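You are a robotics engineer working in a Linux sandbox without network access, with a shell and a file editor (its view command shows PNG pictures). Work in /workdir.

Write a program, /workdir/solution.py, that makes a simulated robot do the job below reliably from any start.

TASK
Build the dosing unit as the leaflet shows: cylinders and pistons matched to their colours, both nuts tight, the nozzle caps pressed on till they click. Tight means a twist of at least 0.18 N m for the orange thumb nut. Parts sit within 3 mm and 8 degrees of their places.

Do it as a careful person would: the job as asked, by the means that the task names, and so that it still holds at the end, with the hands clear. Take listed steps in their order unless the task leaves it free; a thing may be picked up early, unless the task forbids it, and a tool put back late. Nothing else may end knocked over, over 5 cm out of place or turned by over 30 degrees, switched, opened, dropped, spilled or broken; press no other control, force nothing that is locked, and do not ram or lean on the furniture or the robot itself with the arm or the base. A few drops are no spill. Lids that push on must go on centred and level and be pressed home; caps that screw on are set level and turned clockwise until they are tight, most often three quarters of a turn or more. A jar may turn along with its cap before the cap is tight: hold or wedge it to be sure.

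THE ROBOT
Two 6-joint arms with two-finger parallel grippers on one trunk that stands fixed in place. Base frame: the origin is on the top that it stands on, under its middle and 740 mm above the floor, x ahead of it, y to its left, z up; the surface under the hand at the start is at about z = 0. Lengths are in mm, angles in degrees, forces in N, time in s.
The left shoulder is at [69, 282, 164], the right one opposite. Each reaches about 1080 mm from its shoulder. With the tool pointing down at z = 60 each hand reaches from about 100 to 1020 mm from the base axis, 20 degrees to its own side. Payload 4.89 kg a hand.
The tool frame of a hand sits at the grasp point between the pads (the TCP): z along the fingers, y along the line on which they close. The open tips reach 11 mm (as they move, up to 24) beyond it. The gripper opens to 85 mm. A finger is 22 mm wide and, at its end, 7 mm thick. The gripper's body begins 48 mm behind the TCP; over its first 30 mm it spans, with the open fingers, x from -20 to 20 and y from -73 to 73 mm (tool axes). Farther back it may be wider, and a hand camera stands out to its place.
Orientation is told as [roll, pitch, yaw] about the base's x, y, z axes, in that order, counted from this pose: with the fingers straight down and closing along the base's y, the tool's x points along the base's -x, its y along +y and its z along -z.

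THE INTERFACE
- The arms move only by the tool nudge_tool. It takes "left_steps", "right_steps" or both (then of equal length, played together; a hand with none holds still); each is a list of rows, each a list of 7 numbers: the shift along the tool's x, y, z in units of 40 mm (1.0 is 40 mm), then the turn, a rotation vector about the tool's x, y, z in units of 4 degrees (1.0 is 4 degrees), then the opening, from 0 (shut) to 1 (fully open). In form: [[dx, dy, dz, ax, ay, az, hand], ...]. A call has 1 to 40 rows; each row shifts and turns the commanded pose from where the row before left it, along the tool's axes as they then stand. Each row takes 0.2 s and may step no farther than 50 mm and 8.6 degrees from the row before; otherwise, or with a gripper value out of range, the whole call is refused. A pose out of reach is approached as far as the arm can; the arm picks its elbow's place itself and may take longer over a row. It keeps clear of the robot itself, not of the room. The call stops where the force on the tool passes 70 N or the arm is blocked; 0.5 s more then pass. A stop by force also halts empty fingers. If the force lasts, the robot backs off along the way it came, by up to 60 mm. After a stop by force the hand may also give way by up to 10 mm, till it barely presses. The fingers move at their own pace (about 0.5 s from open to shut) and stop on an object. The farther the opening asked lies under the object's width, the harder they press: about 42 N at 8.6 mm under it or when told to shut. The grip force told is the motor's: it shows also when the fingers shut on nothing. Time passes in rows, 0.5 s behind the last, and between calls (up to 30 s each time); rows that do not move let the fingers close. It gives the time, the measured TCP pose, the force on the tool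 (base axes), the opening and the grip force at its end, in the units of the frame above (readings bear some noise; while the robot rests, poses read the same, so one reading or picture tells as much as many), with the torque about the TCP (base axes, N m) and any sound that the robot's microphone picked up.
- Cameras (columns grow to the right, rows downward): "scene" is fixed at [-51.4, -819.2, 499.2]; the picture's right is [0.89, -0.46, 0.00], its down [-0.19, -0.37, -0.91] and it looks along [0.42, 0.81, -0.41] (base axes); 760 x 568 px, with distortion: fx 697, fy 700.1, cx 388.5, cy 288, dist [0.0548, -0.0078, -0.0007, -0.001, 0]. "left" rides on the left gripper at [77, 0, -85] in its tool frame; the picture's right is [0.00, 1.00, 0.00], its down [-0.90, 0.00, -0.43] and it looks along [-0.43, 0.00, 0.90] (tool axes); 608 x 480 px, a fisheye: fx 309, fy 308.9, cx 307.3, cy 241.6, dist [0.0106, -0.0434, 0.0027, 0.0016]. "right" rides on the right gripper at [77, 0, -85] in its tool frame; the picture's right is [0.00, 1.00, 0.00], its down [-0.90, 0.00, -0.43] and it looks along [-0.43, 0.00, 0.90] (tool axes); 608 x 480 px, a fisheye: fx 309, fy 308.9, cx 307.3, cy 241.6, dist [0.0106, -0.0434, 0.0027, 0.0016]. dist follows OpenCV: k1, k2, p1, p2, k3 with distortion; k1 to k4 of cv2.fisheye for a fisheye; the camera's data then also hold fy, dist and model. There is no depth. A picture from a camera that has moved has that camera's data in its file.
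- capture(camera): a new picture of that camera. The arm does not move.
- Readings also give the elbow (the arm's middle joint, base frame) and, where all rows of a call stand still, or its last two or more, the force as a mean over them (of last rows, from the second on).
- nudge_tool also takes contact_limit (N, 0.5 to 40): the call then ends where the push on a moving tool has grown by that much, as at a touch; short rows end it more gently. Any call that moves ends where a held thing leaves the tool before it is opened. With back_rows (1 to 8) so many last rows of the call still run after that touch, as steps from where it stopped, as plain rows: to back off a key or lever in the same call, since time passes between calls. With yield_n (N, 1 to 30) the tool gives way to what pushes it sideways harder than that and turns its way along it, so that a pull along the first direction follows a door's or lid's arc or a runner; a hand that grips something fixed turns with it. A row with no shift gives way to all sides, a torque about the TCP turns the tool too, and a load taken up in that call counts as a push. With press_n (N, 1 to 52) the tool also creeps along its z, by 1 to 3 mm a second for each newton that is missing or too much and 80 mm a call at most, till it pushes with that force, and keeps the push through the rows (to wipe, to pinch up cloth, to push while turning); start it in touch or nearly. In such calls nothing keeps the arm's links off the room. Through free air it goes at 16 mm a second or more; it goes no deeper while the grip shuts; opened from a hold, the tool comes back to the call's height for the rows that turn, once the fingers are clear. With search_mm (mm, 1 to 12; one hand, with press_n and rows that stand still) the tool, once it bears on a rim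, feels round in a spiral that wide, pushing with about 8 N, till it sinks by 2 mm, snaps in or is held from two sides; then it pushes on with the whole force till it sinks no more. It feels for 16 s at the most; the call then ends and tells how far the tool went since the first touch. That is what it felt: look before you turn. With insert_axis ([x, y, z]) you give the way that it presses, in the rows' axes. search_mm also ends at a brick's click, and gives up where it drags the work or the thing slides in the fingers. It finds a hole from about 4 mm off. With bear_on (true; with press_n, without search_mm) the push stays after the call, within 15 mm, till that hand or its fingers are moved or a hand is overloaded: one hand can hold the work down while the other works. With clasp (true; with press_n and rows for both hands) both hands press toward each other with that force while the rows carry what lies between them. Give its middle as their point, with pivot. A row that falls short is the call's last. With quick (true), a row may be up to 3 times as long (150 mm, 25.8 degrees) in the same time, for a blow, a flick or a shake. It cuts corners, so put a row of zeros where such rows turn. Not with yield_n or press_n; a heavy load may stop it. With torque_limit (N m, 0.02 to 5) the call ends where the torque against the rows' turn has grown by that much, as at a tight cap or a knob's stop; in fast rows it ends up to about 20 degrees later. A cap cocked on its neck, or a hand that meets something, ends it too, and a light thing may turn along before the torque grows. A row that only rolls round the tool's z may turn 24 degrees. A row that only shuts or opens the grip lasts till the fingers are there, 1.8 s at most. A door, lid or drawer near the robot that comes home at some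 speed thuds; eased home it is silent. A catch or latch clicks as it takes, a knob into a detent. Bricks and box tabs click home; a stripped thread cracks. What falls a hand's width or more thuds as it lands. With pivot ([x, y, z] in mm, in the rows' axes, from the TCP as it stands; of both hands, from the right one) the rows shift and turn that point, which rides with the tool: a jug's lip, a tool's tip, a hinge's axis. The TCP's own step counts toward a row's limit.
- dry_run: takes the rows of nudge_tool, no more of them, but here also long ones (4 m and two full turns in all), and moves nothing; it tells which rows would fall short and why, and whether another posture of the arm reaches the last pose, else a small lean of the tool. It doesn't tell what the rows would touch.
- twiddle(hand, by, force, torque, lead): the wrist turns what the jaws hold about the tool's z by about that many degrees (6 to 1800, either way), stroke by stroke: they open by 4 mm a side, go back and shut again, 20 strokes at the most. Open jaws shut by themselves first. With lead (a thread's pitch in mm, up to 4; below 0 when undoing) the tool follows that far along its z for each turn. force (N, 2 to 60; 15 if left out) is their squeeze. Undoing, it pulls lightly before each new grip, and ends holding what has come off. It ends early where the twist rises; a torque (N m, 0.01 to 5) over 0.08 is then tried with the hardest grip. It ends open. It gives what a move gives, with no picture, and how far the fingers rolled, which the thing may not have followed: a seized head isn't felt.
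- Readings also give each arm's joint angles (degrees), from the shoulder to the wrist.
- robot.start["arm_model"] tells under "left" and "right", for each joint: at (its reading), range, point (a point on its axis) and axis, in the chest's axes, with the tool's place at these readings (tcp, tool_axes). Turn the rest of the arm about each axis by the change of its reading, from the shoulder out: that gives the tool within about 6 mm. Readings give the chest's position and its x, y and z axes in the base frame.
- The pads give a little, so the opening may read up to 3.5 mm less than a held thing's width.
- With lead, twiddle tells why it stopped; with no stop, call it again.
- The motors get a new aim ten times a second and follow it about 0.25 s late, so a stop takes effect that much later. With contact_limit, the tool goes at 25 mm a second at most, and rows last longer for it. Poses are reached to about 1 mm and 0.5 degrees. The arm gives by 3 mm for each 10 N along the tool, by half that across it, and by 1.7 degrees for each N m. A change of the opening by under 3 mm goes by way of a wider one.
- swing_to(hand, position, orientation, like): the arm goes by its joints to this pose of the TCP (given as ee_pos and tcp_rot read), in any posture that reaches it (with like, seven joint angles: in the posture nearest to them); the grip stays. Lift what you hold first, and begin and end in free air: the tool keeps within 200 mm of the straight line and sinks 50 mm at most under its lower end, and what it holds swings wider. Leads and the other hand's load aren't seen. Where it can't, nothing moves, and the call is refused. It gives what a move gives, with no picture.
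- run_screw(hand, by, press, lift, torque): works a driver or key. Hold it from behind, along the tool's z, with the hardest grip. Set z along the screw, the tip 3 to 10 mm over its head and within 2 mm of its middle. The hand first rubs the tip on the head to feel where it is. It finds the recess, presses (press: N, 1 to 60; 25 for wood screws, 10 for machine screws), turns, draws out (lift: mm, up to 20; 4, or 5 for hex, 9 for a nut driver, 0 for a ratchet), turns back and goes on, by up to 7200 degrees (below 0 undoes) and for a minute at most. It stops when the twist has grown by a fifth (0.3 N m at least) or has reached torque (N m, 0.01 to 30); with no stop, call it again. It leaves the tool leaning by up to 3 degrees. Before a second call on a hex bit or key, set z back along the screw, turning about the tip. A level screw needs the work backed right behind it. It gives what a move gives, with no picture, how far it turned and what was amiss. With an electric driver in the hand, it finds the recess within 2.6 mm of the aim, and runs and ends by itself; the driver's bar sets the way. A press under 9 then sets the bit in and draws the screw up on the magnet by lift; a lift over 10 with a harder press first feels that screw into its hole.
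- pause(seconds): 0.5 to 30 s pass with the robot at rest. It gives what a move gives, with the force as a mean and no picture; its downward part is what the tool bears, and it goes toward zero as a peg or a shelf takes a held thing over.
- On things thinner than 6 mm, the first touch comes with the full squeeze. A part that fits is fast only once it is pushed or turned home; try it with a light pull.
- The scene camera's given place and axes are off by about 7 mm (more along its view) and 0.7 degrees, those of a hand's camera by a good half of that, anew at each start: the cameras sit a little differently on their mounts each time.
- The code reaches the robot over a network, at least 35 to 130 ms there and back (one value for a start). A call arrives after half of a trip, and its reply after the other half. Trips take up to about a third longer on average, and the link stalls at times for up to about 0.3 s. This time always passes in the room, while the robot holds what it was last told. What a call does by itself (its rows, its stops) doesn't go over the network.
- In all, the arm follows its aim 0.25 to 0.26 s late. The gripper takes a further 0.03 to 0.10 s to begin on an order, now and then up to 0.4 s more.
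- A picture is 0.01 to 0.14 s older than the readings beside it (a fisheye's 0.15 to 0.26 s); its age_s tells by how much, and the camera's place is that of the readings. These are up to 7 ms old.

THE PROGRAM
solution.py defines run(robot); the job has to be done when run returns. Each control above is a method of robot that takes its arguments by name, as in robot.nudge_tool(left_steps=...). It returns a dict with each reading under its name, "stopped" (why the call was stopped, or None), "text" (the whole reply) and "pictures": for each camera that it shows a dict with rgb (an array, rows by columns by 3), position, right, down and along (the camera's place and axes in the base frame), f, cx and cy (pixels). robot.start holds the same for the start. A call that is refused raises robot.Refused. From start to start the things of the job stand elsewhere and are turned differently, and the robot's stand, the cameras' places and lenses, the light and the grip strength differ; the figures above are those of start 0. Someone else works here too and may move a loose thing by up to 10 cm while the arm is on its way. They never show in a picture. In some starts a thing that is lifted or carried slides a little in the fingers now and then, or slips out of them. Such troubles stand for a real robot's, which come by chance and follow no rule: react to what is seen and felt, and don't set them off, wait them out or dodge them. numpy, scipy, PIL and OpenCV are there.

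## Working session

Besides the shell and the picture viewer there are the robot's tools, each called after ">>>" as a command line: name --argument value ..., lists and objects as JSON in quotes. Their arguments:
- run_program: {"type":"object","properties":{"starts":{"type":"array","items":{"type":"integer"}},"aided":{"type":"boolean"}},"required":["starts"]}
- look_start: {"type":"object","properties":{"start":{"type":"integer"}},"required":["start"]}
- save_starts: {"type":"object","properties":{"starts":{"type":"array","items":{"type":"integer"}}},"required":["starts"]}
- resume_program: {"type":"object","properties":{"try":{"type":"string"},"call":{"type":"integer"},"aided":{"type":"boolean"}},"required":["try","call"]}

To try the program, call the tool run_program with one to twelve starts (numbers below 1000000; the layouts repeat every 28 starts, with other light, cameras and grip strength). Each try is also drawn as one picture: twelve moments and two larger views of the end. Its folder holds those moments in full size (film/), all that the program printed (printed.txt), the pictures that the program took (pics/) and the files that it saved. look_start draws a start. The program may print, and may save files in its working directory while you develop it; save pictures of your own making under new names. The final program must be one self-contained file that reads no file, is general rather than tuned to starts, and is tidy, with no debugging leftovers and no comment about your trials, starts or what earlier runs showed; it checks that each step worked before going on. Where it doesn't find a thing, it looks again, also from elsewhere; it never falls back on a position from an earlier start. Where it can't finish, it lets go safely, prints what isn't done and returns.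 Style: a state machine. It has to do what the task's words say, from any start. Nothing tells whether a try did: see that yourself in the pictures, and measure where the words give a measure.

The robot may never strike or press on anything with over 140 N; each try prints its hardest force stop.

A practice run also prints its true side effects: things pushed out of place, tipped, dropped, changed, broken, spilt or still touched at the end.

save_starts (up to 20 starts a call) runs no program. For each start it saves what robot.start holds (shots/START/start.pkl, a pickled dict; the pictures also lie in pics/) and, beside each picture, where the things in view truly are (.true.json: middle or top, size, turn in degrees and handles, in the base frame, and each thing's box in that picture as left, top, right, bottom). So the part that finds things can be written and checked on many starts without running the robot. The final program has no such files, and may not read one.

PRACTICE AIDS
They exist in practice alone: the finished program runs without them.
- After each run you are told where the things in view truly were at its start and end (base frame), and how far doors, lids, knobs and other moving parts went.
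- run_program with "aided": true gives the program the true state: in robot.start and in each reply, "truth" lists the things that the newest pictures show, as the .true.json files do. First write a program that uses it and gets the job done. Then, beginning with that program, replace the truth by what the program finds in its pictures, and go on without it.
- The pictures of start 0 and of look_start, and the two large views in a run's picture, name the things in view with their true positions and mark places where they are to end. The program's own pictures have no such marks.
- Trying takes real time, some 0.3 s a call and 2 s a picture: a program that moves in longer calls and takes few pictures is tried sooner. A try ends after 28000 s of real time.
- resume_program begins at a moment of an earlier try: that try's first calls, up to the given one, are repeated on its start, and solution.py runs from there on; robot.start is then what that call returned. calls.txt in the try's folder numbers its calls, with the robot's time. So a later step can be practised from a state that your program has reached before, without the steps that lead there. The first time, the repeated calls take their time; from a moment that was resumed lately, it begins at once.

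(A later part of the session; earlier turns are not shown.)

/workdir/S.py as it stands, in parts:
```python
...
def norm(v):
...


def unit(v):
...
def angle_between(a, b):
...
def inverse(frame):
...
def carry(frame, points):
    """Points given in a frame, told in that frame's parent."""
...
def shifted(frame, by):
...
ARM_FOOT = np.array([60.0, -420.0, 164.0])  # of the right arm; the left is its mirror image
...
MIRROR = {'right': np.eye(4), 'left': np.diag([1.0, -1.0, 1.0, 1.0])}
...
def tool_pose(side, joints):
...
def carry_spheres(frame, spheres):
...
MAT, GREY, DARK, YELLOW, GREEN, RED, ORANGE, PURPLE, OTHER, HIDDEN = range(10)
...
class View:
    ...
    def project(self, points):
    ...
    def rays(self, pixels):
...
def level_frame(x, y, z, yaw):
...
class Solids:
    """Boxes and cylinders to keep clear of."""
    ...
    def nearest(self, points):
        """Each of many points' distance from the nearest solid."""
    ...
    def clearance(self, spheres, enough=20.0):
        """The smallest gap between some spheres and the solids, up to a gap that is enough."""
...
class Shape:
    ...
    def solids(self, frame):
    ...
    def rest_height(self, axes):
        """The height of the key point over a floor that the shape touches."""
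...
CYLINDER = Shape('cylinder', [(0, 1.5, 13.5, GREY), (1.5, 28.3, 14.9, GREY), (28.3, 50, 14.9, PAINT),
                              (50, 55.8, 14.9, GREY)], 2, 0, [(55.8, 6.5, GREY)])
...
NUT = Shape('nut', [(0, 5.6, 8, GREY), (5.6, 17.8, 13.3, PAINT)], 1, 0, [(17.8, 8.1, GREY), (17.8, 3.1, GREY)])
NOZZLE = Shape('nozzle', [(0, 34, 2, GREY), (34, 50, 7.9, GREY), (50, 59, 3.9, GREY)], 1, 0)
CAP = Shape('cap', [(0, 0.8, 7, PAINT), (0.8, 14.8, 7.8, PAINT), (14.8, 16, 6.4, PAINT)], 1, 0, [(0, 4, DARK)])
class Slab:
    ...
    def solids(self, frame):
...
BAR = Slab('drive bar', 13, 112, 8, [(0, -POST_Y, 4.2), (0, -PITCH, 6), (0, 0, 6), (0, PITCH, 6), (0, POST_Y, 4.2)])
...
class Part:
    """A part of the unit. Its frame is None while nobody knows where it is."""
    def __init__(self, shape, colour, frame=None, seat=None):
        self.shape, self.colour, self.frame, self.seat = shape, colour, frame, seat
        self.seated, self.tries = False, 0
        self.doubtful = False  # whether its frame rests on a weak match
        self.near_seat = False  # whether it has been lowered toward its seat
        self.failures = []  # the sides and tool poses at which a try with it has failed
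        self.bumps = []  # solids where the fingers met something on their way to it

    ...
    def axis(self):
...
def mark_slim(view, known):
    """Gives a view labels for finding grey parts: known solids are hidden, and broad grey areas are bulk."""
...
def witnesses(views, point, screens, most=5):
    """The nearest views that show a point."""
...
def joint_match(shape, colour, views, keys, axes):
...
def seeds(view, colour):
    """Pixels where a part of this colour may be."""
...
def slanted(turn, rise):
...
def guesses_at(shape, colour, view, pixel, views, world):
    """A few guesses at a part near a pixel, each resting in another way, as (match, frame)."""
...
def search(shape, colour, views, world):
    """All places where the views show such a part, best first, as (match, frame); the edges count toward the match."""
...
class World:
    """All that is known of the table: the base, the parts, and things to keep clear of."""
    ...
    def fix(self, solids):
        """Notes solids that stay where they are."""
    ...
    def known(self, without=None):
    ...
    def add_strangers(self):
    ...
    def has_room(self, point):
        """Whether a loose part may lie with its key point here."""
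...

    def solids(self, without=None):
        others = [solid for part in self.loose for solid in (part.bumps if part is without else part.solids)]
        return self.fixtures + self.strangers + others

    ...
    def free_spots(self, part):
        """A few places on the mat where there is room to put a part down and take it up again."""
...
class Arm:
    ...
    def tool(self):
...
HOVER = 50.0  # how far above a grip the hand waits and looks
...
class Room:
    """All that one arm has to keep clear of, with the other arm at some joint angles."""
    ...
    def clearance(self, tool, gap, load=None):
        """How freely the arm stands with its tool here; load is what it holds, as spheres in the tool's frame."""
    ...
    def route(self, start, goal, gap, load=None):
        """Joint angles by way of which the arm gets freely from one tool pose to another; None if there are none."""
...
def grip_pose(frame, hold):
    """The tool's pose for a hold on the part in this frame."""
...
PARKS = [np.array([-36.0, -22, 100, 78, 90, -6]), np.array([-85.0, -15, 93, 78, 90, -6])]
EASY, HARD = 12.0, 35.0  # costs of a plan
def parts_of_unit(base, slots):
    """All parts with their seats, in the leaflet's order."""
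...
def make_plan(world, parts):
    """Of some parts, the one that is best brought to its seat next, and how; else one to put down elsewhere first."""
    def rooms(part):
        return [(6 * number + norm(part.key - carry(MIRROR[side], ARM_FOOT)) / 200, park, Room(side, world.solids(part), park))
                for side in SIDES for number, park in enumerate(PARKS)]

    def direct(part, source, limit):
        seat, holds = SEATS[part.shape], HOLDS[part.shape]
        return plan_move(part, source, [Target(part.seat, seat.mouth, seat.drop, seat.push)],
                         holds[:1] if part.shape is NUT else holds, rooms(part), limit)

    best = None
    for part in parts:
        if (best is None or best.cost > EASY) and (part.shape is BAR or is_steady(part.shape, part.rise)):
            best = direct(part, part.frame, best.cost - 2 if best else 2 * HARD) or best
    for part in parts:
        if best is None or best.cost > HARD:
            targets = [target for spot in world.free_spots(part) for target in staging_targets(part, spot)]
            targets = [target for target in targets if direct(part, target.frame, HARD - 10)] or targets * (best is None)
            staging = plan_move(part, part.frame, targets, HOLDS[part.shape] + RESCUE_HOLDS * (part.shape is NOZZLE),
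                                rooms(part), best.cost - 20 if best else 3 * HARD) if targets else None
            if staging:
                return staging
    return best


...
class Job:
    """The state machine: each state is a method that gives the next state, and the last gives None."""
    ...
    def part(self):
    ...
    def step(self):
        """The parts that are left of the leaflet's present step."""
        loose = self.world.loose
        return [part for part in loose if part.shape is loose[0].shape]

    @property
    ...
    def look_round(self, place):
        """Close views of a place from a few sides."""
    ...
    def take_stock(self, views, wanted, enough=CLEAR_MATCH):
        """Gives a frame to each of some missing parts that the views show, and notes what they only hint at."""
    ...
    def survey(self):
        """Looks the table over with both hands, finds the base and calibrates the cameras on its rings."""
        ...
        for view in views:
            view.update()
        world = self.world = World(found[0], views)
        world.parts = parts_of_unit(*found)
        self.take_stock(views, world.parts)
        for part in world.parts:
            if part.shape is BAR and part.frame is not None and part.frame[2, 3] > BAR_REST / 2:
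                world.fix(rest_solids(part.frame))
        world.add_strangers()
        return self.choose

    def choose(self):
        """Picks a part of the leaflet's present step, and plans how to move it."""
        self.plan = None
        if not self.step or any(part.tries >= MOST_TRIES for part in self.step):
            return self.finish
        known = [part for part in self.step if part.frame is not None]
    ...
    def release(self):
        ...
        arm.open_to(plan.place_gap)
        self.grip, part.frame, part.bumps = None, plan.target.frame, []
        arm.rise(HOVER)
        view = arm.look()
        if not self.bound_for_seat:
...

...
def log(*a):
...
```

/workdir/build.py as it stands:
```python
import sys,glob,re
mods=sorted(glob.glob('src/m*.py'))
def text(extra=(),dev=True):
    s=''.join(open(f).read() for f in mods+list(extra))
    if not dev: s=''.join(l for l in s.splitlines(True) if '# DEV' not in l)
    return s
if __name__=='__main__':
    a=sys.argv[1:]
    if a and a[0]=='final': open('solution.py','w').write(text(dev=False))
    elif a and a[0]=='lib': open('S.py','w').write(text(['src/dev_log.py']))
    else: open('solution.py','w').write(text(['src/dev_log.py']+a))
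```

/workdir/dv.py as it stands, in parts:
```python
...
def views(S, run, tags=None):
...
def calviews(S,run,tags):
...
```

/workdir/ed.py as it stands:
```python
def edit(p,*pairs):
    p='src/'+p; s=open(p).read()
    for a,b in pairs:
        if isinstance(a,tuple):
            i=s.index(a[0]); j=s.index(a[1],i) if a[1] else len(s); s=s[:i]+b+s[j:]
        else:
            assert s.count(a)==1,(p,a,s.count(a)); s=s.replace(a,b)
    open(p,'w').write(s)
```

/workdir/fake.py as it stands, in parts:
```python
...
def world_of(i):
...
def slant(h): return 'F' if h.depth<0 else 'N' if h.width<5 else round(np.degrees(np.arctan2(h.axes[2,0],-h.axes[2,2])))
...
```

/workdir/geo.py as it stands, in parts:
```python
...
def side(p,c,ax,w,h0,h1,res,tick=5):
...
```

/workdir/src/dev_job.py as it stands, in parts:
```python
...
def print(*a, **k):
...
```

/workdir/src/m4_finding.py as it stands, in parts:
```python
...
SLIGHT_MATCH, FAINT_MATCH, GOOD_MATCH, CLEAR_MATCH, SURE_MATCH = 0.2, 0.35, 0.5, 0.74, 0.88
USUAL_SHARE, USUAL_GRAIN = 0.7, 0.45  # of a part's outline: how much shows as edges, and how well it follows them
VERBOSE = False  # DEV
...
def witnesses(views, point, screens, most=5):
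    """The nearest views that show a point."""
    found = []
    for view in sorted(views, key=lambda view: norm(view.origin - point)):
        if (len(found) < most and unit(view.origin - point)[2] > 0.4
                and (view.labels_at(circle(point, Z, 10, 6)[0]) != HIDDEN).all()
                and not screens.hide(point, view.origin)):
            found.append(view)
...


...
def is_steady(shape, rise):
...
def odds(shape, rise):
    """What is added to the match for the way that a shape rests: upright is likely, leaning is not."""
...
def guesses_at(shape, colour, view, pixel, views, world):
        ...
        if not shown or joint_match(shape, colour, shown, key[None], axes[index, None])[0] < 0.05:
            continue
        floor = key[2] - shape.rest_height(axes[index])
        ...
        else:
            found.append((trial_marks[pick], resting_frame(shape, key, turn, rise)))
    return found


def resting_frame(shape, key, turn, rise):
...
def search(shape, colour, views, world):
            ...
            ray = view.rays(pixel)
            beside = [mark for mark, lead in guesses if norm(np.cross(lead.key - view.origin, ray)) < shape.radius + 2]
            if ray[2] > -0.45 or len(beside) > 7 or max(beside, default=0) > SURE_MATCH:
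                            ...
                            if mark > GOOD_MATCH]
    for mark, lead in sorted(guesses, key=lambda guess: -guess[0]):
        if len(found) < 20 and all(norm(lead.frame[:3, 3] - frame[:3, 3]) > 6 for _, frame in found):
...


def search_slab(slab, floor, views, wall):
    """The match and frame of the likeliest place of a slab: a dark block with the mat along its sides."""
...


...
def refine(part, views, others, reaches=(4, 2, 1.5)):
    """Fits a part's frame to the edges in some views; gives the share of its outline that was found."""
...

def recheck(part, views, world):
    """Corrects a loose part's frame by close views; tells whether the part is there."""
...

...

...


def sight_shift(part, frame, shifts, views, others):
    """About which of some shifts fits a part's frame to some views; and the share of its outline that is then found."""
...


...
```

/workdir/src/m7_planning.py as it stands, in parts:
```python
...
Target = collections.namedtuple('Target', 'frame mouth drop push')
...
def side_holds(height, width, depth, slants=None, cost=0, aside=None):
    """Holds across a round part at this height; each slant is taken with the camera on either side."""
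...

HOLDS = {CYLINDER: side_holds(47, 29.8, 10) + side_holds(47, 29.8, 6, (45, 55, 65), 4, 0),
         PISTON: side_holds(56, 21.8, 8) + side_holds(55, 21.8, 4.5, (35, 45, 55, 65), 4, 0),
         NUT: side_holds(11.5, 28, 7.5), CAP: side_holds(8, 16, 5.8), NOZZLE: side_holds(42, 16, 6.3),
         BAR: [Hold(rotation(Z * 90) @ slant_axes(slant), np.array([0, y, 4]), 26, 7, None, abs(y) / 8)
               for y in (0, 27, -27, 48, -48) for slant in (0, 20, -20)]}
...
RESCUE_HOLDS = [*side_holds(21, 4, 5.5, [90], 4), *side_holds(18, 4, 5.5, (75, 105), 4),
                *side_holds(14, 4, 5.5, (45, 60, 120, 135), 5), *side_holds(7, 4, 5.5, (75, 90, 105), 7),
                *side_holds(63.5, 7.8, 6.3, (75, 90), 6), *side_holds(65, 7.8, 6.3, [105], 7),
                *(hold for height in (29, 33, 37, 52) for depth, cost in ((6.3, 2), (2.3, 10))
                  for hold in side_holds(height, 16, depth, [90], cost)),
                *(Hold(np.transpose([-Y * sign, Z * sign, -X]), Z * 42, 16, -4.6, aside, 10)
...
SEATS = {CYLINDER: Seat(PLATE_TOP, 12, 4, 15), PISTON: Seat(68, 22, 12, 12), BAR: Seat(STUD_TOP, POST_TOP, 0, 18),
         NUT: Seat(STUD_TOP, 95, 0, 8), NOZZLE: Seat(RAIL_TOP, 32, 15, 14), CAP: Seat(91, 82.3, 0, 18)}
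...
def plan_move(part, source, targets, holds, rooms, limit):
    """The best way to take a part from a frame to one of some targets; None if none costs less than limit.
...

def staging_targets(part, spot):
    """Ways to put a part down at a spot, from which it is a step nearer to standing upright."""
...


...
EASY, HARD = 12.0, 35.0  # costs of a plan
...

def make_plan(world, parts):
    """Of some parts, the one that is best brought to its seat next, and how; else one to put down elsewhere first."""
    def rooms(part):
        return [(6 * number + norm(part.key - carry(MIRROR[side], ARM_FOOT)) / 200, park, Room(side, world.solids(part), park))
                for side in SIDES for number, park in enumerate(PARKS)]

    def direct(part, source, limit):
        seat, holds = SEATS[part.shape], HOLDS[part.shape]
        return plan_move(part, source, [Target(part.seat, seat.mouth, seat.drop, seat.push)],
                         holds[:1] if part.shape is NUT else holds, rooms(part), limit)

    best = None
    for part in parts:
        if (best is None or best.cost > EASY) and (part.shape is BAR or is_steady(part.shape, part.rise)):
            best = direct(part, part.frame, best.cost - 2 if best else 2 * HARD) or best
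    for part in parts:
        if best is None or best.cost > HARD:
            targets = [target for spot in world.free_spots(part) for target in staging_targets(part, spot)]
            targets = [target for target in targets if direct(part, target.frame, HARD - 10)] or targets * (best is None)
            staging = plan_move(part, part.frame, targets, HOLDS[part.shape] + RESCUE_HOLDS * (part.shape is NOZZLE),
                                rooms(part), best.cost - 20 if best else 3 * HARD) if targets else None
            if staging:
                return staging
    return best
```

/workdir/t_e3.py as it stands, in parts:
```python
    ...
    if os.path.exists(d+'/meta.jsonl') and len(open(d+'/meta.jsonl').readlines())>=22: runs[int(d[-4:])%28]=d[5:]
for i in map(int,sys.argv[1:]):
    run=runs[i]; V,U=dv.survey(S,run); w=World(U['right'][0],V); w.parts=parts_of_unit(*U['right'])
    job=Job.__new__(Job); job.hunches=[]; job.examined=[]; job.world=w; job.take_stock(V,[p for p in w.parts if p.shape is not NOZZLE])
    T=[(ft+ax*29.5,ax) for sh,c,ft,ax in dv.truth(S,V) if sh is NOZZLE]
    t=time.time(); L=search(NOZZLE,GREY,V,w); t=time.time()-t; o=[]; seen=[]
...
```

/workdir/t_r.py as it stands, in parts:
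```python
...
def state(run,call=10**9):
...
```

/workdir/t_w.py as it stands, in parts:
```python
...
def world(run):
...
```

```bash
cd /workdir; cat /tmp/bash_jobs.1000/0156d1f2382b/rc 2>/dev/null; cat /tmp/a.txt /tmp/b.txt; pgrep -fa t_e3
```

```text
0
5 018 15s 1.00+0/0 0.95+0/0 0.81+8/35 0.62(0,-192,26) 0.61(43,-351,7) 0.47(-160,51,7)
Traceback (most recent call last):
  File "/workdir/t_e3.py", line 8, in <module>
    run=runs[i]; V,U=dv.survey(S,run); w=World(U['right'][0],V); w.parts=parts_of_unit(*U['right'])
        ~~~~^^^
KeyError: 0
14 017 17s 1.08+0/0 1.04+1/0 1.00+1/3 0.80(0,-101,41) 0.76(1,106,41) 0.49(72,-410,7)
15 017 12s 1.05+1/1 0.92+1/3 0.90+1/1 0.66(-449,-336,7) 0.54(-449,352,7) 0.53(0,-100,41)
16 017 17s 1.09+0/0 1.02+1/1 0.90+1/0 0.63(72,-410,7) 0.59(-14,-359,12) 0.57(-135,171,7)
17 017 18s 1.07+1/1 0.97+0/0 0.94+1/0 0.68(73,-412,7) 0.55(0,102,39) 0.54(44,-355,7)
18 018 19s 1.01+1/1 0.97+1/0 0.84+1/0 0.65(-196,-23,7) 0.64(32,-182,13) 0.58(42,-352,7)
19 017 21s 1.07+0/0 0.97+1/1 0.92+1/180 0.65(34,65,7) 0.65(-451,507,7) 0.61(-187,4,7)
20 018 17s 1.07+0/1 1.04+0/0 1.04+1/1 0.57(-52,-82,41) 0.44(-16,-352,13) 0.44(-142,8,7)
21 017 22s 1.00+1/1 0.94+1/1 0.69+0/179 0.69(43,-352,7) 0.60(0,95,40) 0.49(313,629,13)
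22 017 22s 1.00+0/1 0.89+0/179 0.87+0/2 0.61(304,636,13) 0.57(44,-356,7) 0.49(-27,-330,29)
23 017 28s 1.05+1/0 1.04+1/0 0.84+0/1 0.58(43,-349,7) 0.53(-17,-352,13) 0.53(-20,-148,15)
24 017 15s 0.99+1/0 0.96+2/1 0.84+2/2 0.62(42,-351,7) 0.61(-55,-82,40) 0.55(54,-112,17)
25 018 23s 1.01+1/2 0.90+1/1 0.74+1/2 0.63(-52,-84,41) 0.55(-15,-355,9) 0.53(-191,-43,7)
26 017 17s 1.01+1/0 0.99+1/0 0.97+2/1 0.68(-17,-350,7) 0.57(70,-406,7) 0.50(289,607,21)
27 018 20s 1.04+1/0 0.99+0/1 0.97+1/1 0.68(71,-410,7) 0.65(42,-352,7) 0.62(-53,-85,41)
```

```bash
cd /workdir && cat > t_e4.py <<'E'
import S,dv,sys
from S import *
S.log=lambda *a:None
for run in sys.argv[1:]:
    V,U=dv.survey(S,run); w=World(U['right'][0],V); w.parts=parts_of_unit(*U['right'])
    job=Job.__new__(Job); job.hunches=[]; job.examined=[]; job.world=w; job.take_stock(V,[p for p in w.parts if p.shape is not NOZZLE])
    key=np.array([455.5,-83.8,38.8]); ax=unit(np.array([-.42,.07,.9]))
    for v in V: mark_slim(v,w.known())
    W=witnesses(V,key+8*Z,w.screens); print('true',joint_match(NOZZLE,GREY,W,key[None],ax[None]))
    for n,v in enumerate(V):
        for px in seeds(v,GREY):
            if norm(np.cross(key-v.origin,v.rays(px)))<12:
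                print(n,round(norm(np.cross(key-v.origin,v.rays(px))),1),[(round(m,2),round(norm(carry(f,42*Z)-key)),round(angle_between(f[:3,2],ax))) for m,f in guesses_at(NOZZLE,GREY,v,px,V,w)])
E
timeout 500 python3 t_e4.py 018_start2805 2>&1 | sed 's/np.float[0-9]*//g'
```

```text
true [0.84]
0 5.6 []
1 9.2 [((0.48), 53, 124)]
1 8.2 [((0.48), 28, 156)]
2 6.2 [((0.52), 27, 155)]
3 4.3 []
5 4.8 [((0.83), 4, 24), ((0.9), 3, 20)]
5 6.4 [((0.52), 22, 70), ((0.64), 32, 90), ((0.59), 26, 162)]
6 5.5 [((0.78), 4, 27)]
6 4.4 [((0.61), 23, 155), ((0.83), 4, 21)]
7 3.7 [((0.75), 0, 0)]
8 5.3 [((0.83), 5, 26)]
8 8.1 [((0.43), 15, 86), ((0.44), 3, 98), ((0.36), 17, 115), ((0.93), 3, 18)]
9 2.8 [((0.56), 3, 6)]
10 3.8 [((0.91), 3, 20), ((0.83), 4, 24)]
11 5.5 []
12 6.0 [((0.56), 39, 91), ((0.82), 4, 22)]
13 4.8 [((0.84), 3, 20)]
13 5.1 [((0.39), 33, 102), ((0.49), 24, 163), ((0.61), 23, 154), ((0.54), 10, 47)]
14 4.8 [((0.84), 2, 14)]
15 4.4 [((0.91), 3, 20), ((0.81), 4, 25)]
16 8.8 [((0.75), 6, 26), ((0.6), 3, 91), ((0.61), 3, 83)]
16 5.4 [((0.44), 35, 95), ((0.89), 2, 19)]
17 7.0 [((0.45), 28, 154), ((0.43), 38, 97), ((0.9), 3, 19)]
18 3.3 [((0.84), 1, 2)]
19 5.1 [((0.74), 5, 26)]
19 5.8 [((0.6), 23, 155), ((0.57), 39, 91), ((0.84), 3, 21)]
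19 10.5 [((0.66), 38, 90)]
20 2.2 []
21 4.1 [((0.88), 1, 13)]
21 5.5 [((0.81), 1, 12), ((0.94), 3, 19)]
```

```bash
cd /workdir && python3 - <<'E'
from ed import edit
edit('m4_finding.py',
('''    """The nearest views that show a point."""''','''    """The nearest views that show a point, each from another place."""'''),
("""        if (len(found) < most and unit(view.origin - point)[2] > 0.4
""","""        if (len(found) < most and unit(view.origin - point)[2] > 0.4
                and all(norm(view.origin - other.origin) > 20 for other in found)
"""),
("""            found.append((trial_marks[pick], resting_frame(shape, key, turn, rise)))
""","""            if world.has_room(key):
                found.append((trial_marks[pick], resting_frame(shape, key, turn, rise)))
"""),
(("            beside = [mark for","                continue"),
"""            beside = [mark * is_steady(shape, lead.rise) for mark, lead in guesses
                      if norm(np.cross(lead.key - view.origin, ray)) < shape.radius + 2]
            if ray[2] > -0.45 or np.count_nonzero(beside) > 7 or max(beside, default=0) > SURE_MATCH:
"""),
(("    for mark, lead in sorted(guesses","def search_slab"),
'''    for _, lead in sorted(guesses, key=lambda guess: -guess[0]):
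        if len(found) < 30 and all(norm(lead.frame[:3, 3] - frame[:3, 3]) > 4 for _, frame in found):
            shown = witnesses(views, lead.summit, world.screens)
            found += [(rate(lead, shown, world.screens), lead.frame)] if shown else []
    return sorted(found, key=lambda lead: -lead[0])


'''),
(("def recheck(part","def sight_shift"),
'''def rate(part, views, others, reaches=(4, 2, 1.5)):
    """Fits a round part to the edges in some views; gives its match there, to which the edges count."""
    share = refine(part, views, others, reaches)
    mark = joint_match(part.shape, part.colour, views, part.key[None], part.axis[None])[0] + odds(part.shape, part.rise)
    log('      rate', part, round(mark, 2), round(share, 2), part.key, part.axis) if VERBOSE else None  # DEV
    return mark + share - USUAL_SHARE


def recheck(part, views, world):
    """Corrects a loose part's frame by close views; tells whether the part is there."""
    shape, colour, others = part.shape, part.colour, world.known(part)
    if shape is BAR:
        return refine(part, views, others, (8, 4, 2, 1.5)) > 0.4
    if colour == GREY:
        for view in views:
            mark_slim(view, others)
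    best = rate(part, views, others, (6, 3, 1.5))
    log('recheck', part, round(best, 2), part.key, part.axis)  # DEV
    if best < SURE_MATCH or shape.length < 30:
        for _, frame in guesses_at(shape, colour, views[0], views[0].project(part.key), views, world):
            rival = Part(shape, colour, frame)
            mark = rate(rival, views, others, (6, 3, 1.5))
            if mark > max(best + 0.02, CLEAR_MATCH):
                log('   other', round(mark, 2), rival.key, rival.axis)  # DEV
                best, part.frame = mark, rival.frame
    return best > (FAINT_MATCH if part.doubtful else SLIGHT_MATCH)


'''))
E
python3 build.py lib; sed -i "s/^for i in map(int,sys.argv\[1:\]):/for i in sys.argv[1:]:/; s/run=runs\[i\];/run=runs[int(i)] if len(i)<3 else i;/" t_e3.py
sed -i "s/    T=\[(ft+ax\*29.5,ax) for sh,c,ft,ax in dv.truth(S,V) if sh is NOZZLE\]/    T=[(ft+ax*29.5,ax if abs(ax[2])<.5 else unit(np.array([-.42,.07,.9]))) for sh,c,ft,ax in dv.truth(S,V) if sh is NOZZLE]/" t_e3.py
(timeout 550 python3 t_e3.py 012_start2805 015_start2805 018_start2805 1 2 3 4 6 7 8 > /tmp/a.txt 2>&1 & timeout 550 python3 t_e3.py 14 17 21 24 25 9 10 11 12 13 > /tmp/b.txt 2>&1; wait); cat /tmp/a.txt /tmp/b.txt
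```

```text
012_start2805 012 22s 1.00+0/0 0.97+0/0 0.90+1/1 0.55(-55,-74,36) 0.46(-158,52,7) 0.37(-15,-357,13)
015_start2805 015 25s 1.05+1/1 0.97+0/1 0.89+1/1 0.45(-15,-356,14) 0.44(-54,-80,41) 0.42(-159,51,7)
018_start2805 018 24s 1.01+0/0 1.00+0/1 0.91+1/0 0.43(-18,-353,12) 0.40(-159,51,7) 0.40(-54,-81,40)
1 015 22s 1.00+1/0 0.90+0/1 0.85+0/1 0.65(-55,-82,41) 0.54(-124,37,7) 0.42(-17,-353,13)
2 018 24s 0.99+0/0 0.98+1/1 0.91+0/0 0.43(-144,-3,7) 0.37(-55,-83,41) 0.30(45,-12,17)
3 018 23s 1.00+0/0 0.97+1/1 0.91+1/0 0.63(-16,-355,15) 0.49(-54,-84,41) 0.42(41,-347,7)
4 015 24s 1.09+0/0 0.92+1/2 0.86+1/0 0.45(-54,-75,36) 0.35(43,-354,7) 0.33(-129,23,7)
14 017 23s 1.05+1/0 1.04+1/1 1.00+0/0 0.45(-55,-82,40) 0.44(111,-156,17) 0.42(73,-412,7)
17 017 23s 1.03+1/1 0.94+0/1 0.93+1/1 0.48(-18,-354,15) 0.42(-144,1,7) 0.39(70,-406,7)
21 017 25s 0.95+1/1 0.93+0/0 0.50+2/179 0.48(41,-348,7) 0.46(-20,-338,29) 0.36(313,629,13)
24 017 23s 0.93+0/0 0.90+1/0 0.86+1/1 0.43(-55,-75,35) 0.41(-144,-3,7) 0.40(70,-406,7)
25 018 28s 0.96+0/1 0.89+1/1 0.69+1/0 0.45(-16,-352,14) 0.44(-54,-75,33) 0.40(72,-411,7)
9 018 23s 1.02+0/1 0.98+1/0 0.94+1/0 0.55(-98,-292,14) 0.47(-17,-352,13) 0.41(42,-350,7)
10 018 25s 0.93+0/1 0.91+1/1 0.86+1/1 0.48(-141,8,7) 0.37(43,-351,7) 0.36(-54,79,36)
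```

```bash
cd /workdir && cat > t_e5.py <<'E'
from t_r import *
import dv
run='017_start2818'
V=dv.calviews(S,run,('find',)); F=[v for v in V if v.meta['tag']=='find']; print([v.meta['call'] for v in F])
w,m=state(run,F[-1].meta['call']); S.log=lambda *a:None
T={tuple(t['centre']):t for v in F for t in v.meta['truth'] if t['name']=='filling nozzle'}
for c,t in T.items(): print(carry(inverse(w.base),c).round(),t['yaw'],t['tilt'])
G=[[]]
for v in F:
    if G[-1] and v.meta['call']-G[-1][-1].meta['call']>3 or (len(G[-1])==3 and G[-1][0].tool[2,3]<300): G.append([])
    G[-1].append(v)
for g in G[:7]:
    print(g[0].meta['call'],len(g),[(round(float(m),2),carry(inverse(w.base),carry(f,29.5*Z)).round().tolist(),f[:3,2].round(1).tolist()) for m,f in search(NOZZLE,GREY,g,w)[:2]],flush=True)
E
timeout 500 python3 t_e5.py
```

```text
[277, 279, 281, 283, 285, 288, 290, 292, 294, 296, 299, 301, 303, 306, 308, 310, 315, 317, 319, 322, 324, 326, 329, 331, 333, 335, 337, 340, 342, 344, 346, 348, 351, 353, 355, 358, 360, 362, 368, 370, 372, 375, 377, 379, 381, 383, 386, 388, 390, 392, 394, 396, 398, 400, 406, 408, 410, 413, 415, 417]
[-65. 101.  36.] 19.0 91
[-68.  -0.  62.] 5.0 0
[-68. -54.  62.] 17.0 0
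277 16 [(0.65, [-65.0, 101.0, 36.0], [-0.2, 1.0, 0.0]), (0.44, [-66.0, 106.0, 28.0], [-0.2, 0.4, 0.9])]
315 3 []
322 3 [(0.38, [-4.0, -194.0, 25.0], [-0.1, -0.6, 0.8]), (0.37, [3.0, -233.0, 22.0], [-0.3, -0.6, 0.7])]
329 16 [(0.69, [301.0, 212.0, 24.0], [0.7, 0.1, -0.7]), (0.68, [-66.0, 101.0, 36.0], [-0.2, 1.0, 0.0])]
368 3 [(-0.04, [-1.0, -236.0, 24.0], [0.1, -0.6, 0.8])]
375 13 [(0.5, [141.0, 211.0, 8.0], [-1.0, -0.2, 0.0]), (0.4, [142.0, 210.0, 30.0], [-0.0, 0.0, -1.0])]
406 3 [(-0.23, [-63.0, -102.0, 22.0], [-0.4, -0.6, 0.7])]
```

```bash
cd /workdir && python3 - <<'E'
import fake
from S import *
o=[]
for i in range(28):
    w=fake.world_of(i)
    for k,p in enumerate(w.parts):
        if p.frame is None or p.shape is CYLINDER: continue
        so=[s for q in w.parts[:k] if q.shape is not p.shape for s in q.shape.solids(q.seat)]
        d=Solids(so).nearest(p.key[None])[0]
        if d<85: o.append((round(d),i,str(p),carry(inverse(w.base),p.key).round().tolist()))
for x in sorted(o): print(x)
E
```

```text
(24, 5, 'nozzle', [31.0, -23.0, 39.0])
(32, 2, 'nozzle', [46.0, -6.0, 8.0])
(32, 22, 'red piston', [45.0, -12.0, 56.0])
(33, 8, 'green piston', [46.0, -68.0, 56.0])
(44, 0, 'red piston', [39.0, -98.0, 56.0])
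(46, 8, 'nut', [61.0, -2.0, 12.0])
(49, 3, 'red piston', [63.0, -13.0, 56.0])
(49, 13, 'nut', [64.0, 5.0, 12.0])
(50, 11, 'nozzle', [52.0, 91.0, 8.0])
(51, 1, 'nozzle', [63.0, -16.0, 8.0])
(51, 14, 'nut', [64.0, 17.0, 12.0])
(51, 26, 'green piston', [61.0, -79.0, 56.0])
(52, 17, 'red piston', [45.0, -104.0, 56.0])
(53, 2, 'cap', [-117.0, -49.0, 8.0])
(54, 19, 'yellow piston', [68.0, -65.0, 56.0])
(55, 17, 'nut', [70.0, 47.0, 12.0])
(56, 4, 'cap', [-111.0, -84.0, 8.0])
(56, 17, 'cap', [70.0, -48.0, 8.0])
(56, 24, 'cap', [-119.0, -66.0, 8.0])
(57, 3, 'yellow piston', [19.0, -123.0, 56.0])
(57, 15, 'cap', [69.0, -20.0, 8.0])
(58, 4, 'red piston', [20.0, -124.0, 56.0])
(58, 11, 'cap', [72.0, -10.0, 8.0])
(59, 13, 'cap', [66.0, -86.0, 8.0])
(59, 14, 'cap', [-119.0, -77.0, 8.0])
(60, 11, 'red piston', [70.0, -81.0, 56.0])
(60, 21, 'yellow piston', [72.0, 32.0, 56.0])
(64, 18, 'cap', [79.0, -54.0, 8.0])
(64, 20, 'cap', [-111.0, -98.0, 8.0])
(65, 18, 'nut', [75.0, 26.0, 12.0])
(66, 6, 'nut', [60.0, -108.0, 12.0])
(67, 10, 'nut', [78.0, 29.0, 12.0])
(67, 24, 'nozzle', [55.0, -115.0, 8.0])
(69, 22, 'green piston', [77.0, -87.0, 56.0])
(70, 1, 'yellow piston', [69.0, 104.0, 56.0])
(71, 11, 'nozzle', [14.0, -138.0, 8.0])
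(72, 8, 'cap', [87.0, 54.0, 8.0])
(74, 7, 'nut', [53.0, 125.0, 12.0])
(74, 10, 'cap', [88.0, -48.0, 8.0])
(75, 2, 'cap', [40.0, -134.0, 8.0])
(75, 8, 'nozzle', [89.0, -66.0, 8.0])
(76, 0, 'nozzle', [78.0, -101.0, 8.0])
(77, 16, 'nozzle', [91.0, -50.0, 8.0])
(78, 8, 'cap', [-97.0, -124.0, 8.0])
(78, 19, 'cap', [-143.0, 14.0, 8.0])
(79, 15, 'cap', [79.0, -105.0, 8.0])
(80, 20, 'red piston', [-95.0, -4.0, 56.0])
(81, 21, 'nozzle', [96.0, 51.0, 8.0])
(82, 15, 'yellow piston', [0.0, 151.0, 56.0])
(84, 4, 'nut', [11.0, 152.0, 12.0])
(84, 6, 'red piston', [-98.0, -39.0, 56.0])
(84, 10, 'red piston', [75.0, -119.0, 56.0])
(84, 23, 'nozzle', [-18.0, -151.0, 8.0])
(84, 25, 'nozzle', [-67.0, -126.0, 8.0])
```

```bash
cd /workdir && python3 - <<'E'
from ed import edit
edit('m3_shapes.py',("""        self.near_seat = False""","""        self.cramped = False  # whether it has to be moved before the unit grows up beside it
        self.near_seat = False"""))
edit('m5_world.py',('''    def solids(self, without=None):''','''    def is_cramped(self, point):
        """Whether the cylinders will leave the fingers no room at this place."""
        row = [solid for part in self.parts if part.shape is CYLINDER for solid in CYLINDER.solids(part.seat)]
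        return Solids(row).nearest(point[None])[0] < 30

    def solids(self, without=None):'''))
edit('m7_planning.py',("""        if (best is None or best.cost > EASY) and (part.shape is BAR or is_steady(part.shape, part.rise)):
""","""        ready = not part.cramped and (part.shape is BAR or is_steady(part.shape, part.rise))
        if ready and (best is None or best.cost > EASY):
"""))
edit('m8_job.py',
('''        """The parts that are left of the leaflet's present step."""
        loose = self.world.loose
        return [part for part in loose if part.shape is loose[0].shape]
''','''        """The parts that are left of the leaflet's present step; but first those that have to make room for it."""
        loose = self.world.loose
        return [part for part in loose if part.cramped and part.tries < 4] or [part for part in loose if part.shape is loose[0].shape]
'''),
("""        world.add_strangers()
        return self.choose
""","""        world.add_strangers()
        for part, place in list(self.hunches):
            if part.frame is None and world.is_cramped(place):
                self.take_stock(self.look_round(place), [part])
        for part in world.parts:
            part.cramped = part.frame is not None and world.is_cramped(part.key)
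        return self.choose
"""),
("""        self.grip, part.frame, part.bumps = None, plan.target.frame, []
""","""        self.grip, part.frame, part.bumps = None, plan.target.frame, []
        part.cramped &= self.world.is_cramped(part.key)
"""))
E
python3 build.py lib; cat > t_e6.py <<'E'
# chains of moves from odd attitudes at random places
import fake,sys
from S import *
from t_r import show
rng=np.random.default_rng(int(sys.argv[1]))
cases=[(3,'piston',-90),(3,'piston',6.2),(0,'cyl',-90),(0,'cyl',0),(7,'nut',-90),(7,'nut',0),(12,'cap',-90),(12,'cap',0),(9,'nozzle',0),(6,'bar',0)]
for k,name,rise in cases:
    i=int(rng.integers(28)); w=fake.world_of(i)
    for p in w.parts[:k]: p.frame=p.seat; p.seated=True; w.fix(p.solids)
    p=w.parts[k]; p.frame=None
    while True:
        c=rng.uniform((200,-350,0),(520,350,0)); turn=rng.uniform(0,360)
        f=level_frame(*c,turn) if p.shape is BAR else resting_frame(p.shape,c+Z*p.shape.rest_height(slanted(turn,rise)),turn,rise)
        if Solids(w.solids(p)).clearance(carry_spheres(f,p.shape.spheres))>12: break
    p.frame=f; o=f'{i} {name} {rise} {c[:2].round()}:'; t=time.time()
    for n in range(6):
        pl=make_plan(w,[p])
        if pl is None: o+=' NONE'; break
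        room=Room(pl.side,w.solids(p),pl.park); fr=p.frame@pl.turn; g=grip_pose(fr,pl.hold); grip=inverse(g)@fr
        hover=shifted(g,Z*HOVER); over=shifted(pl.target.frame@inverse(grip),Z*(pl.target.mouth-pl.target.frame[2,3]+25))
        r1=room.route(tool_pose(pl.side,PARKS[0]),hover,pl.pick_gap); r2=room.route(hover,over,pl.hold.width,carry_spheres(grip,p.shape.spheres))
        p.frame=pl.target.frame; o+=f' [{pl.side[0]} c{pl.cost:.0f} b{fake.slant(pl.hold)} ->{p.rise:.0f}{"" if r1 and r2 else " NOROUTE"}]'
        if norm(p.frame[:3,3]-p.seat[:3,3])<1: o+=' done'; break
    print(o,f'{time.time()-t:.0f}s',flush=True)
E
(timeout 550 python3 t_e6.py 1 > /tmp/a.txt 2>&1 & timeout 550 python3 t_e6.py 2 > /tmp/b.txt 2>&1; wait); cat /tmp/a.txt /tmp/b.txt
```

```text
13 piston -90 [335. 229.]: NONE 13s
14 piston 6.2 [209. 177.]: [l c4 b90 ->6] [l c18 b65 ->90] done 14s
12 cyl -90 [355. 337.]: [l c14 b-125 ->0] [l c18 b-55 ->90] done 3s
22 cyl 0 [396. 292.]: [r c21 b65 ->90] done 1s
24 nut -90 [220.  99.]: [l c14 b-125 ->0] NONE 1s
12 nut 0 [283. 238.]: NONE 0s
27 cap -90 [247. 224.]: NONE 4s
21 cap 0 [261. 212.]: [r c16 b-45 ->90] done 1s
6 nozzle 0 [476. 264.]: [l c20 b-65 ->90] done 1s
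23 bar 0 [220. 228.]: [l c6 b20 ->90] done 0s
23 piston -90 [296. 220.]: NONE 14s
7 piston 6.2 [ 433. -218.]: [r c17 b-55 ->90] done 1s
5 cyl -90 [ 325. -219.]: NONE 2s
18 cyl 0 [485. 193.]: NONE 0s
6 nut -90 [483. 126.]: [l c15 b-125 ->0] NONE 2s
13 nut 0 [340. 275.]: NONE 1s
12 cap -90 [ 232. -323.]: NONE 5s
13 cap 0 [487. 235.]: [l c23 b-55 ->90] done 1s
21 nozzle 0 [258.  73.]: [l c17 b-45 ->90] done 2s
16 bar 0 [295. 299.]: [l c4 b0 ->90] done 0s
```

```bash
cd /workdir && python3 - <<'E'
from ed import edit
edit('m7_planning.py',
("""side_holds(47, 29.8, 6, (45, 55, 65), 4, 0),
""","""side_holds(47, 29.8, 6, (45, 55, 65), 4, 0)
         + side_holds(20, 29.8, 10, (125, 135, 145, 180), 2),
"""),
("""         NUT: side_holds(11.5, 28, 7.5), CAP: side_holds(8, 16, 5.8), NOZZLE: side_holds(42, 16, 6.3),
""","""         NUT: side_holds(11.5, 28, 7.5) + side_holds(12, 28, 3, (35, 45, 55), 1, 0),
         CAP: side_holds(8, 16, 5.8), NOZZLE: side_holds(42, 16, 6.3),
"""),
(("def staging_targets(","PARKS ="),
'''def staging_targets(shape, spot):
    """The ways to put a part down at a spot of the mat."""
    if shape is BAR:
        return [Target(level_frame(*spot, 0, yaw), 0, 0, 4) for yaw in (0, 45, 90, 135)]
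    ways = [(turn, shape.lying) for turn in range(0, 360, 90)] + [(0, 90)] * (shape is not NOZZLE)
    frames = [resting_frame(shape, np.r_[spot, shape.rest_height(slanted(*way))], *way) for way in ways]
    return [Target(frame, frame[2, 3], 9 if shape is CAP else 3 * (frame[2, 2] < 0.5), 4) for frame in frames]


'''),
(("def make_plan(",None),
'''def make_plan(world, parts):
    """Of some parts, the one that is best brought to its seat next, and how; else one to put down elsewhere first."""
    def move(part, source, targets, limit):
        """The best move to one of some targets, or to the seat if there are none."""
        seat, holds = SEATS[part.shape], HOLDS[part.shape]
        if targets and part.shape is NOZZLE:
            holds = holds + RESCUE_HOLDS
        if not targets and part.shape is NUT:
            holds = holds[:1]
        rooms = [(6 * number + norm(source[:3, 3] - carry(MIRROR[side], ARM_FOOT)) / 200, park, Room(side, world.solids(part), park))
                 for side in SIDES for number, park in enumerate(PARKS)]
        return plan_move(part, source, targets or [Target(part.seat, seat.mouth, seat.drop, seat.push)], holds, rooms, limit)

    best = None
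    for part in parts:
        ready = not part.cramped and (part.shape is BAR or is_steady(part.shape, part.rise))
        if ready and (best is None or best.cost > EASY):
            best = move(part, part.frame, [], best.cost - 2 if best else 2 * HARD) or best
    for part in parts if best is None or best.cost > HARD else ():
        targets, nearer = [target for spot in world.free_spots(part) for target in staging_targets(part.shape, spot)], []
        for _ in range(1 if best else 2):  # first the targets that are one move from the seat, then those that are two
            nearer = [target for target in targets if move(part, target.frame, nearer, HARD - 10)]
            staging = nearer and move(part, part.frame, nearer, best.cost - 20 if best else 3 * HARD)
            if staging:
                return staging
    return best
'''))
E
python3 build.py lib; sed -i "s/cases=\[(3,'piston',-90),/cases=[/" t_e6.py; (timeout 550 python3 t_e6.py 1 > /tmp/a.txt 2>&1 & timeout 550 python3 t_e6.py 2 > /tmp/b.txt 2>&1; wait); cat /tmp/a.txt /tmp/b.txt
```

```text
13 piston 6.2 [335. 229.]: [r c19 b65 ->90] done 1s
14 cyl -90 [209. 177.]: [l c15 b145 ->0] [l c13 b-45 ->90] done 5s
12 cyl 0 [355. 337.]: [l c14 b-45 ->90] done 0s
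22 nut -90 [396. 292.]: [l c15 b-125 ->0] [r c16 b55 ->90] [l c3 b0 ->90] done 7s
24 nut 0 [220.  99.]: [l c16 b55 ->90] [l c4 b0 ->90] done 1s
12 cap -90 [283. 238.]: [l c16 b145 ->0] [l c17 b-45 ->90] done 6s
27 cap 0 [247. 224.]: [l c14 b-45 ->90] done 1s
21 nozzle 0 [261. 212.]: [r c19 b-45 ->90] done 1s
6 bar 0 [476. 264.]: [l c3 b0 ->90] done 0s
23 piston 6.2 [296. 220.]: [l c17 b45 ->90] done 2s
7 cyl -90 [ 433. -218.]: [r c16 b-125 ->0] [l c15 b-55 ->90] done 2s
5 cyl 0 [485. 193.]: [l c3 b-90 ->0] [l c12 b-45 ->90] done 2s
18 nut -90 [351. 136.]: [l c16 b-125 ->0] [r c21 b55 ->90] [l c4 b0 ->90] done 8s
26 nut 0 [483. 126.]: [l c4 b-90 ->0] [l c14 b55 ->90] [l c3 b0 ->90] done 5s
5 cap -90 [340. 275.]: [l c16 b145 ->0] [r c23 b55 ->90] done 4s
12 cap 0 [ 232. -323.]: [r c6 b115 ->0] [l c14 b-45 ->90] done 5s
13 nozzle 0 [487. 235.]: [l c19 b-65 ->90] done 1s
21 bar 0 [273. 132.]: [l c3 b0 ->90] done 0s
```

```bash
cd /workdir && python3 build.py src/dev_job.py && python3 -c "import solution" && cat t_s.py
```

```text
import sys,re,json,glob,numpy as np
LN=dict(cylinder=55.8,piston=70.3,bar=8,nut=17.8,nozzle=59,cap=16)
for d in sorted(glob.glob('runs/'+sys.argv[1]+'*')):
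    print(d); last=None
    for m in map(json.loads,open(d+'/meta.jsonl')):
        if m.get('grip') is None or not m['truth']: continue
        T=np.array(m['tool']); sh=m['name'].split()[-1]; F=T@np.array(m['grip']); c=F[:3,3]+F[:3,2]*LN[sh]/2
        C=[t for t in m['truth'] if sh in t['name']]
        if not C: print('  ',m['call'],m['tag'],m['name'],'not in view'); continue
        t=min(C,key=lambda t:np.linalg.norm(t['centre']-c)); e=(t['centre']-c)@T[:3,:3]; tilt=np.degrees(np.arccos(np.clip(F[2,2],-1,1)))
        if (np.linalg.norm(e)>float(sys.argv[2]) or abs(tilt-t.get('tilt',0))>2.5) and m['tag']!='release': print('  ',m['call'],m['tag'],m['name'],'err in tool',e.round(1),'tilt est/true',tilt.round(1),t.get('tilt'),'gap',m['gap'])
```

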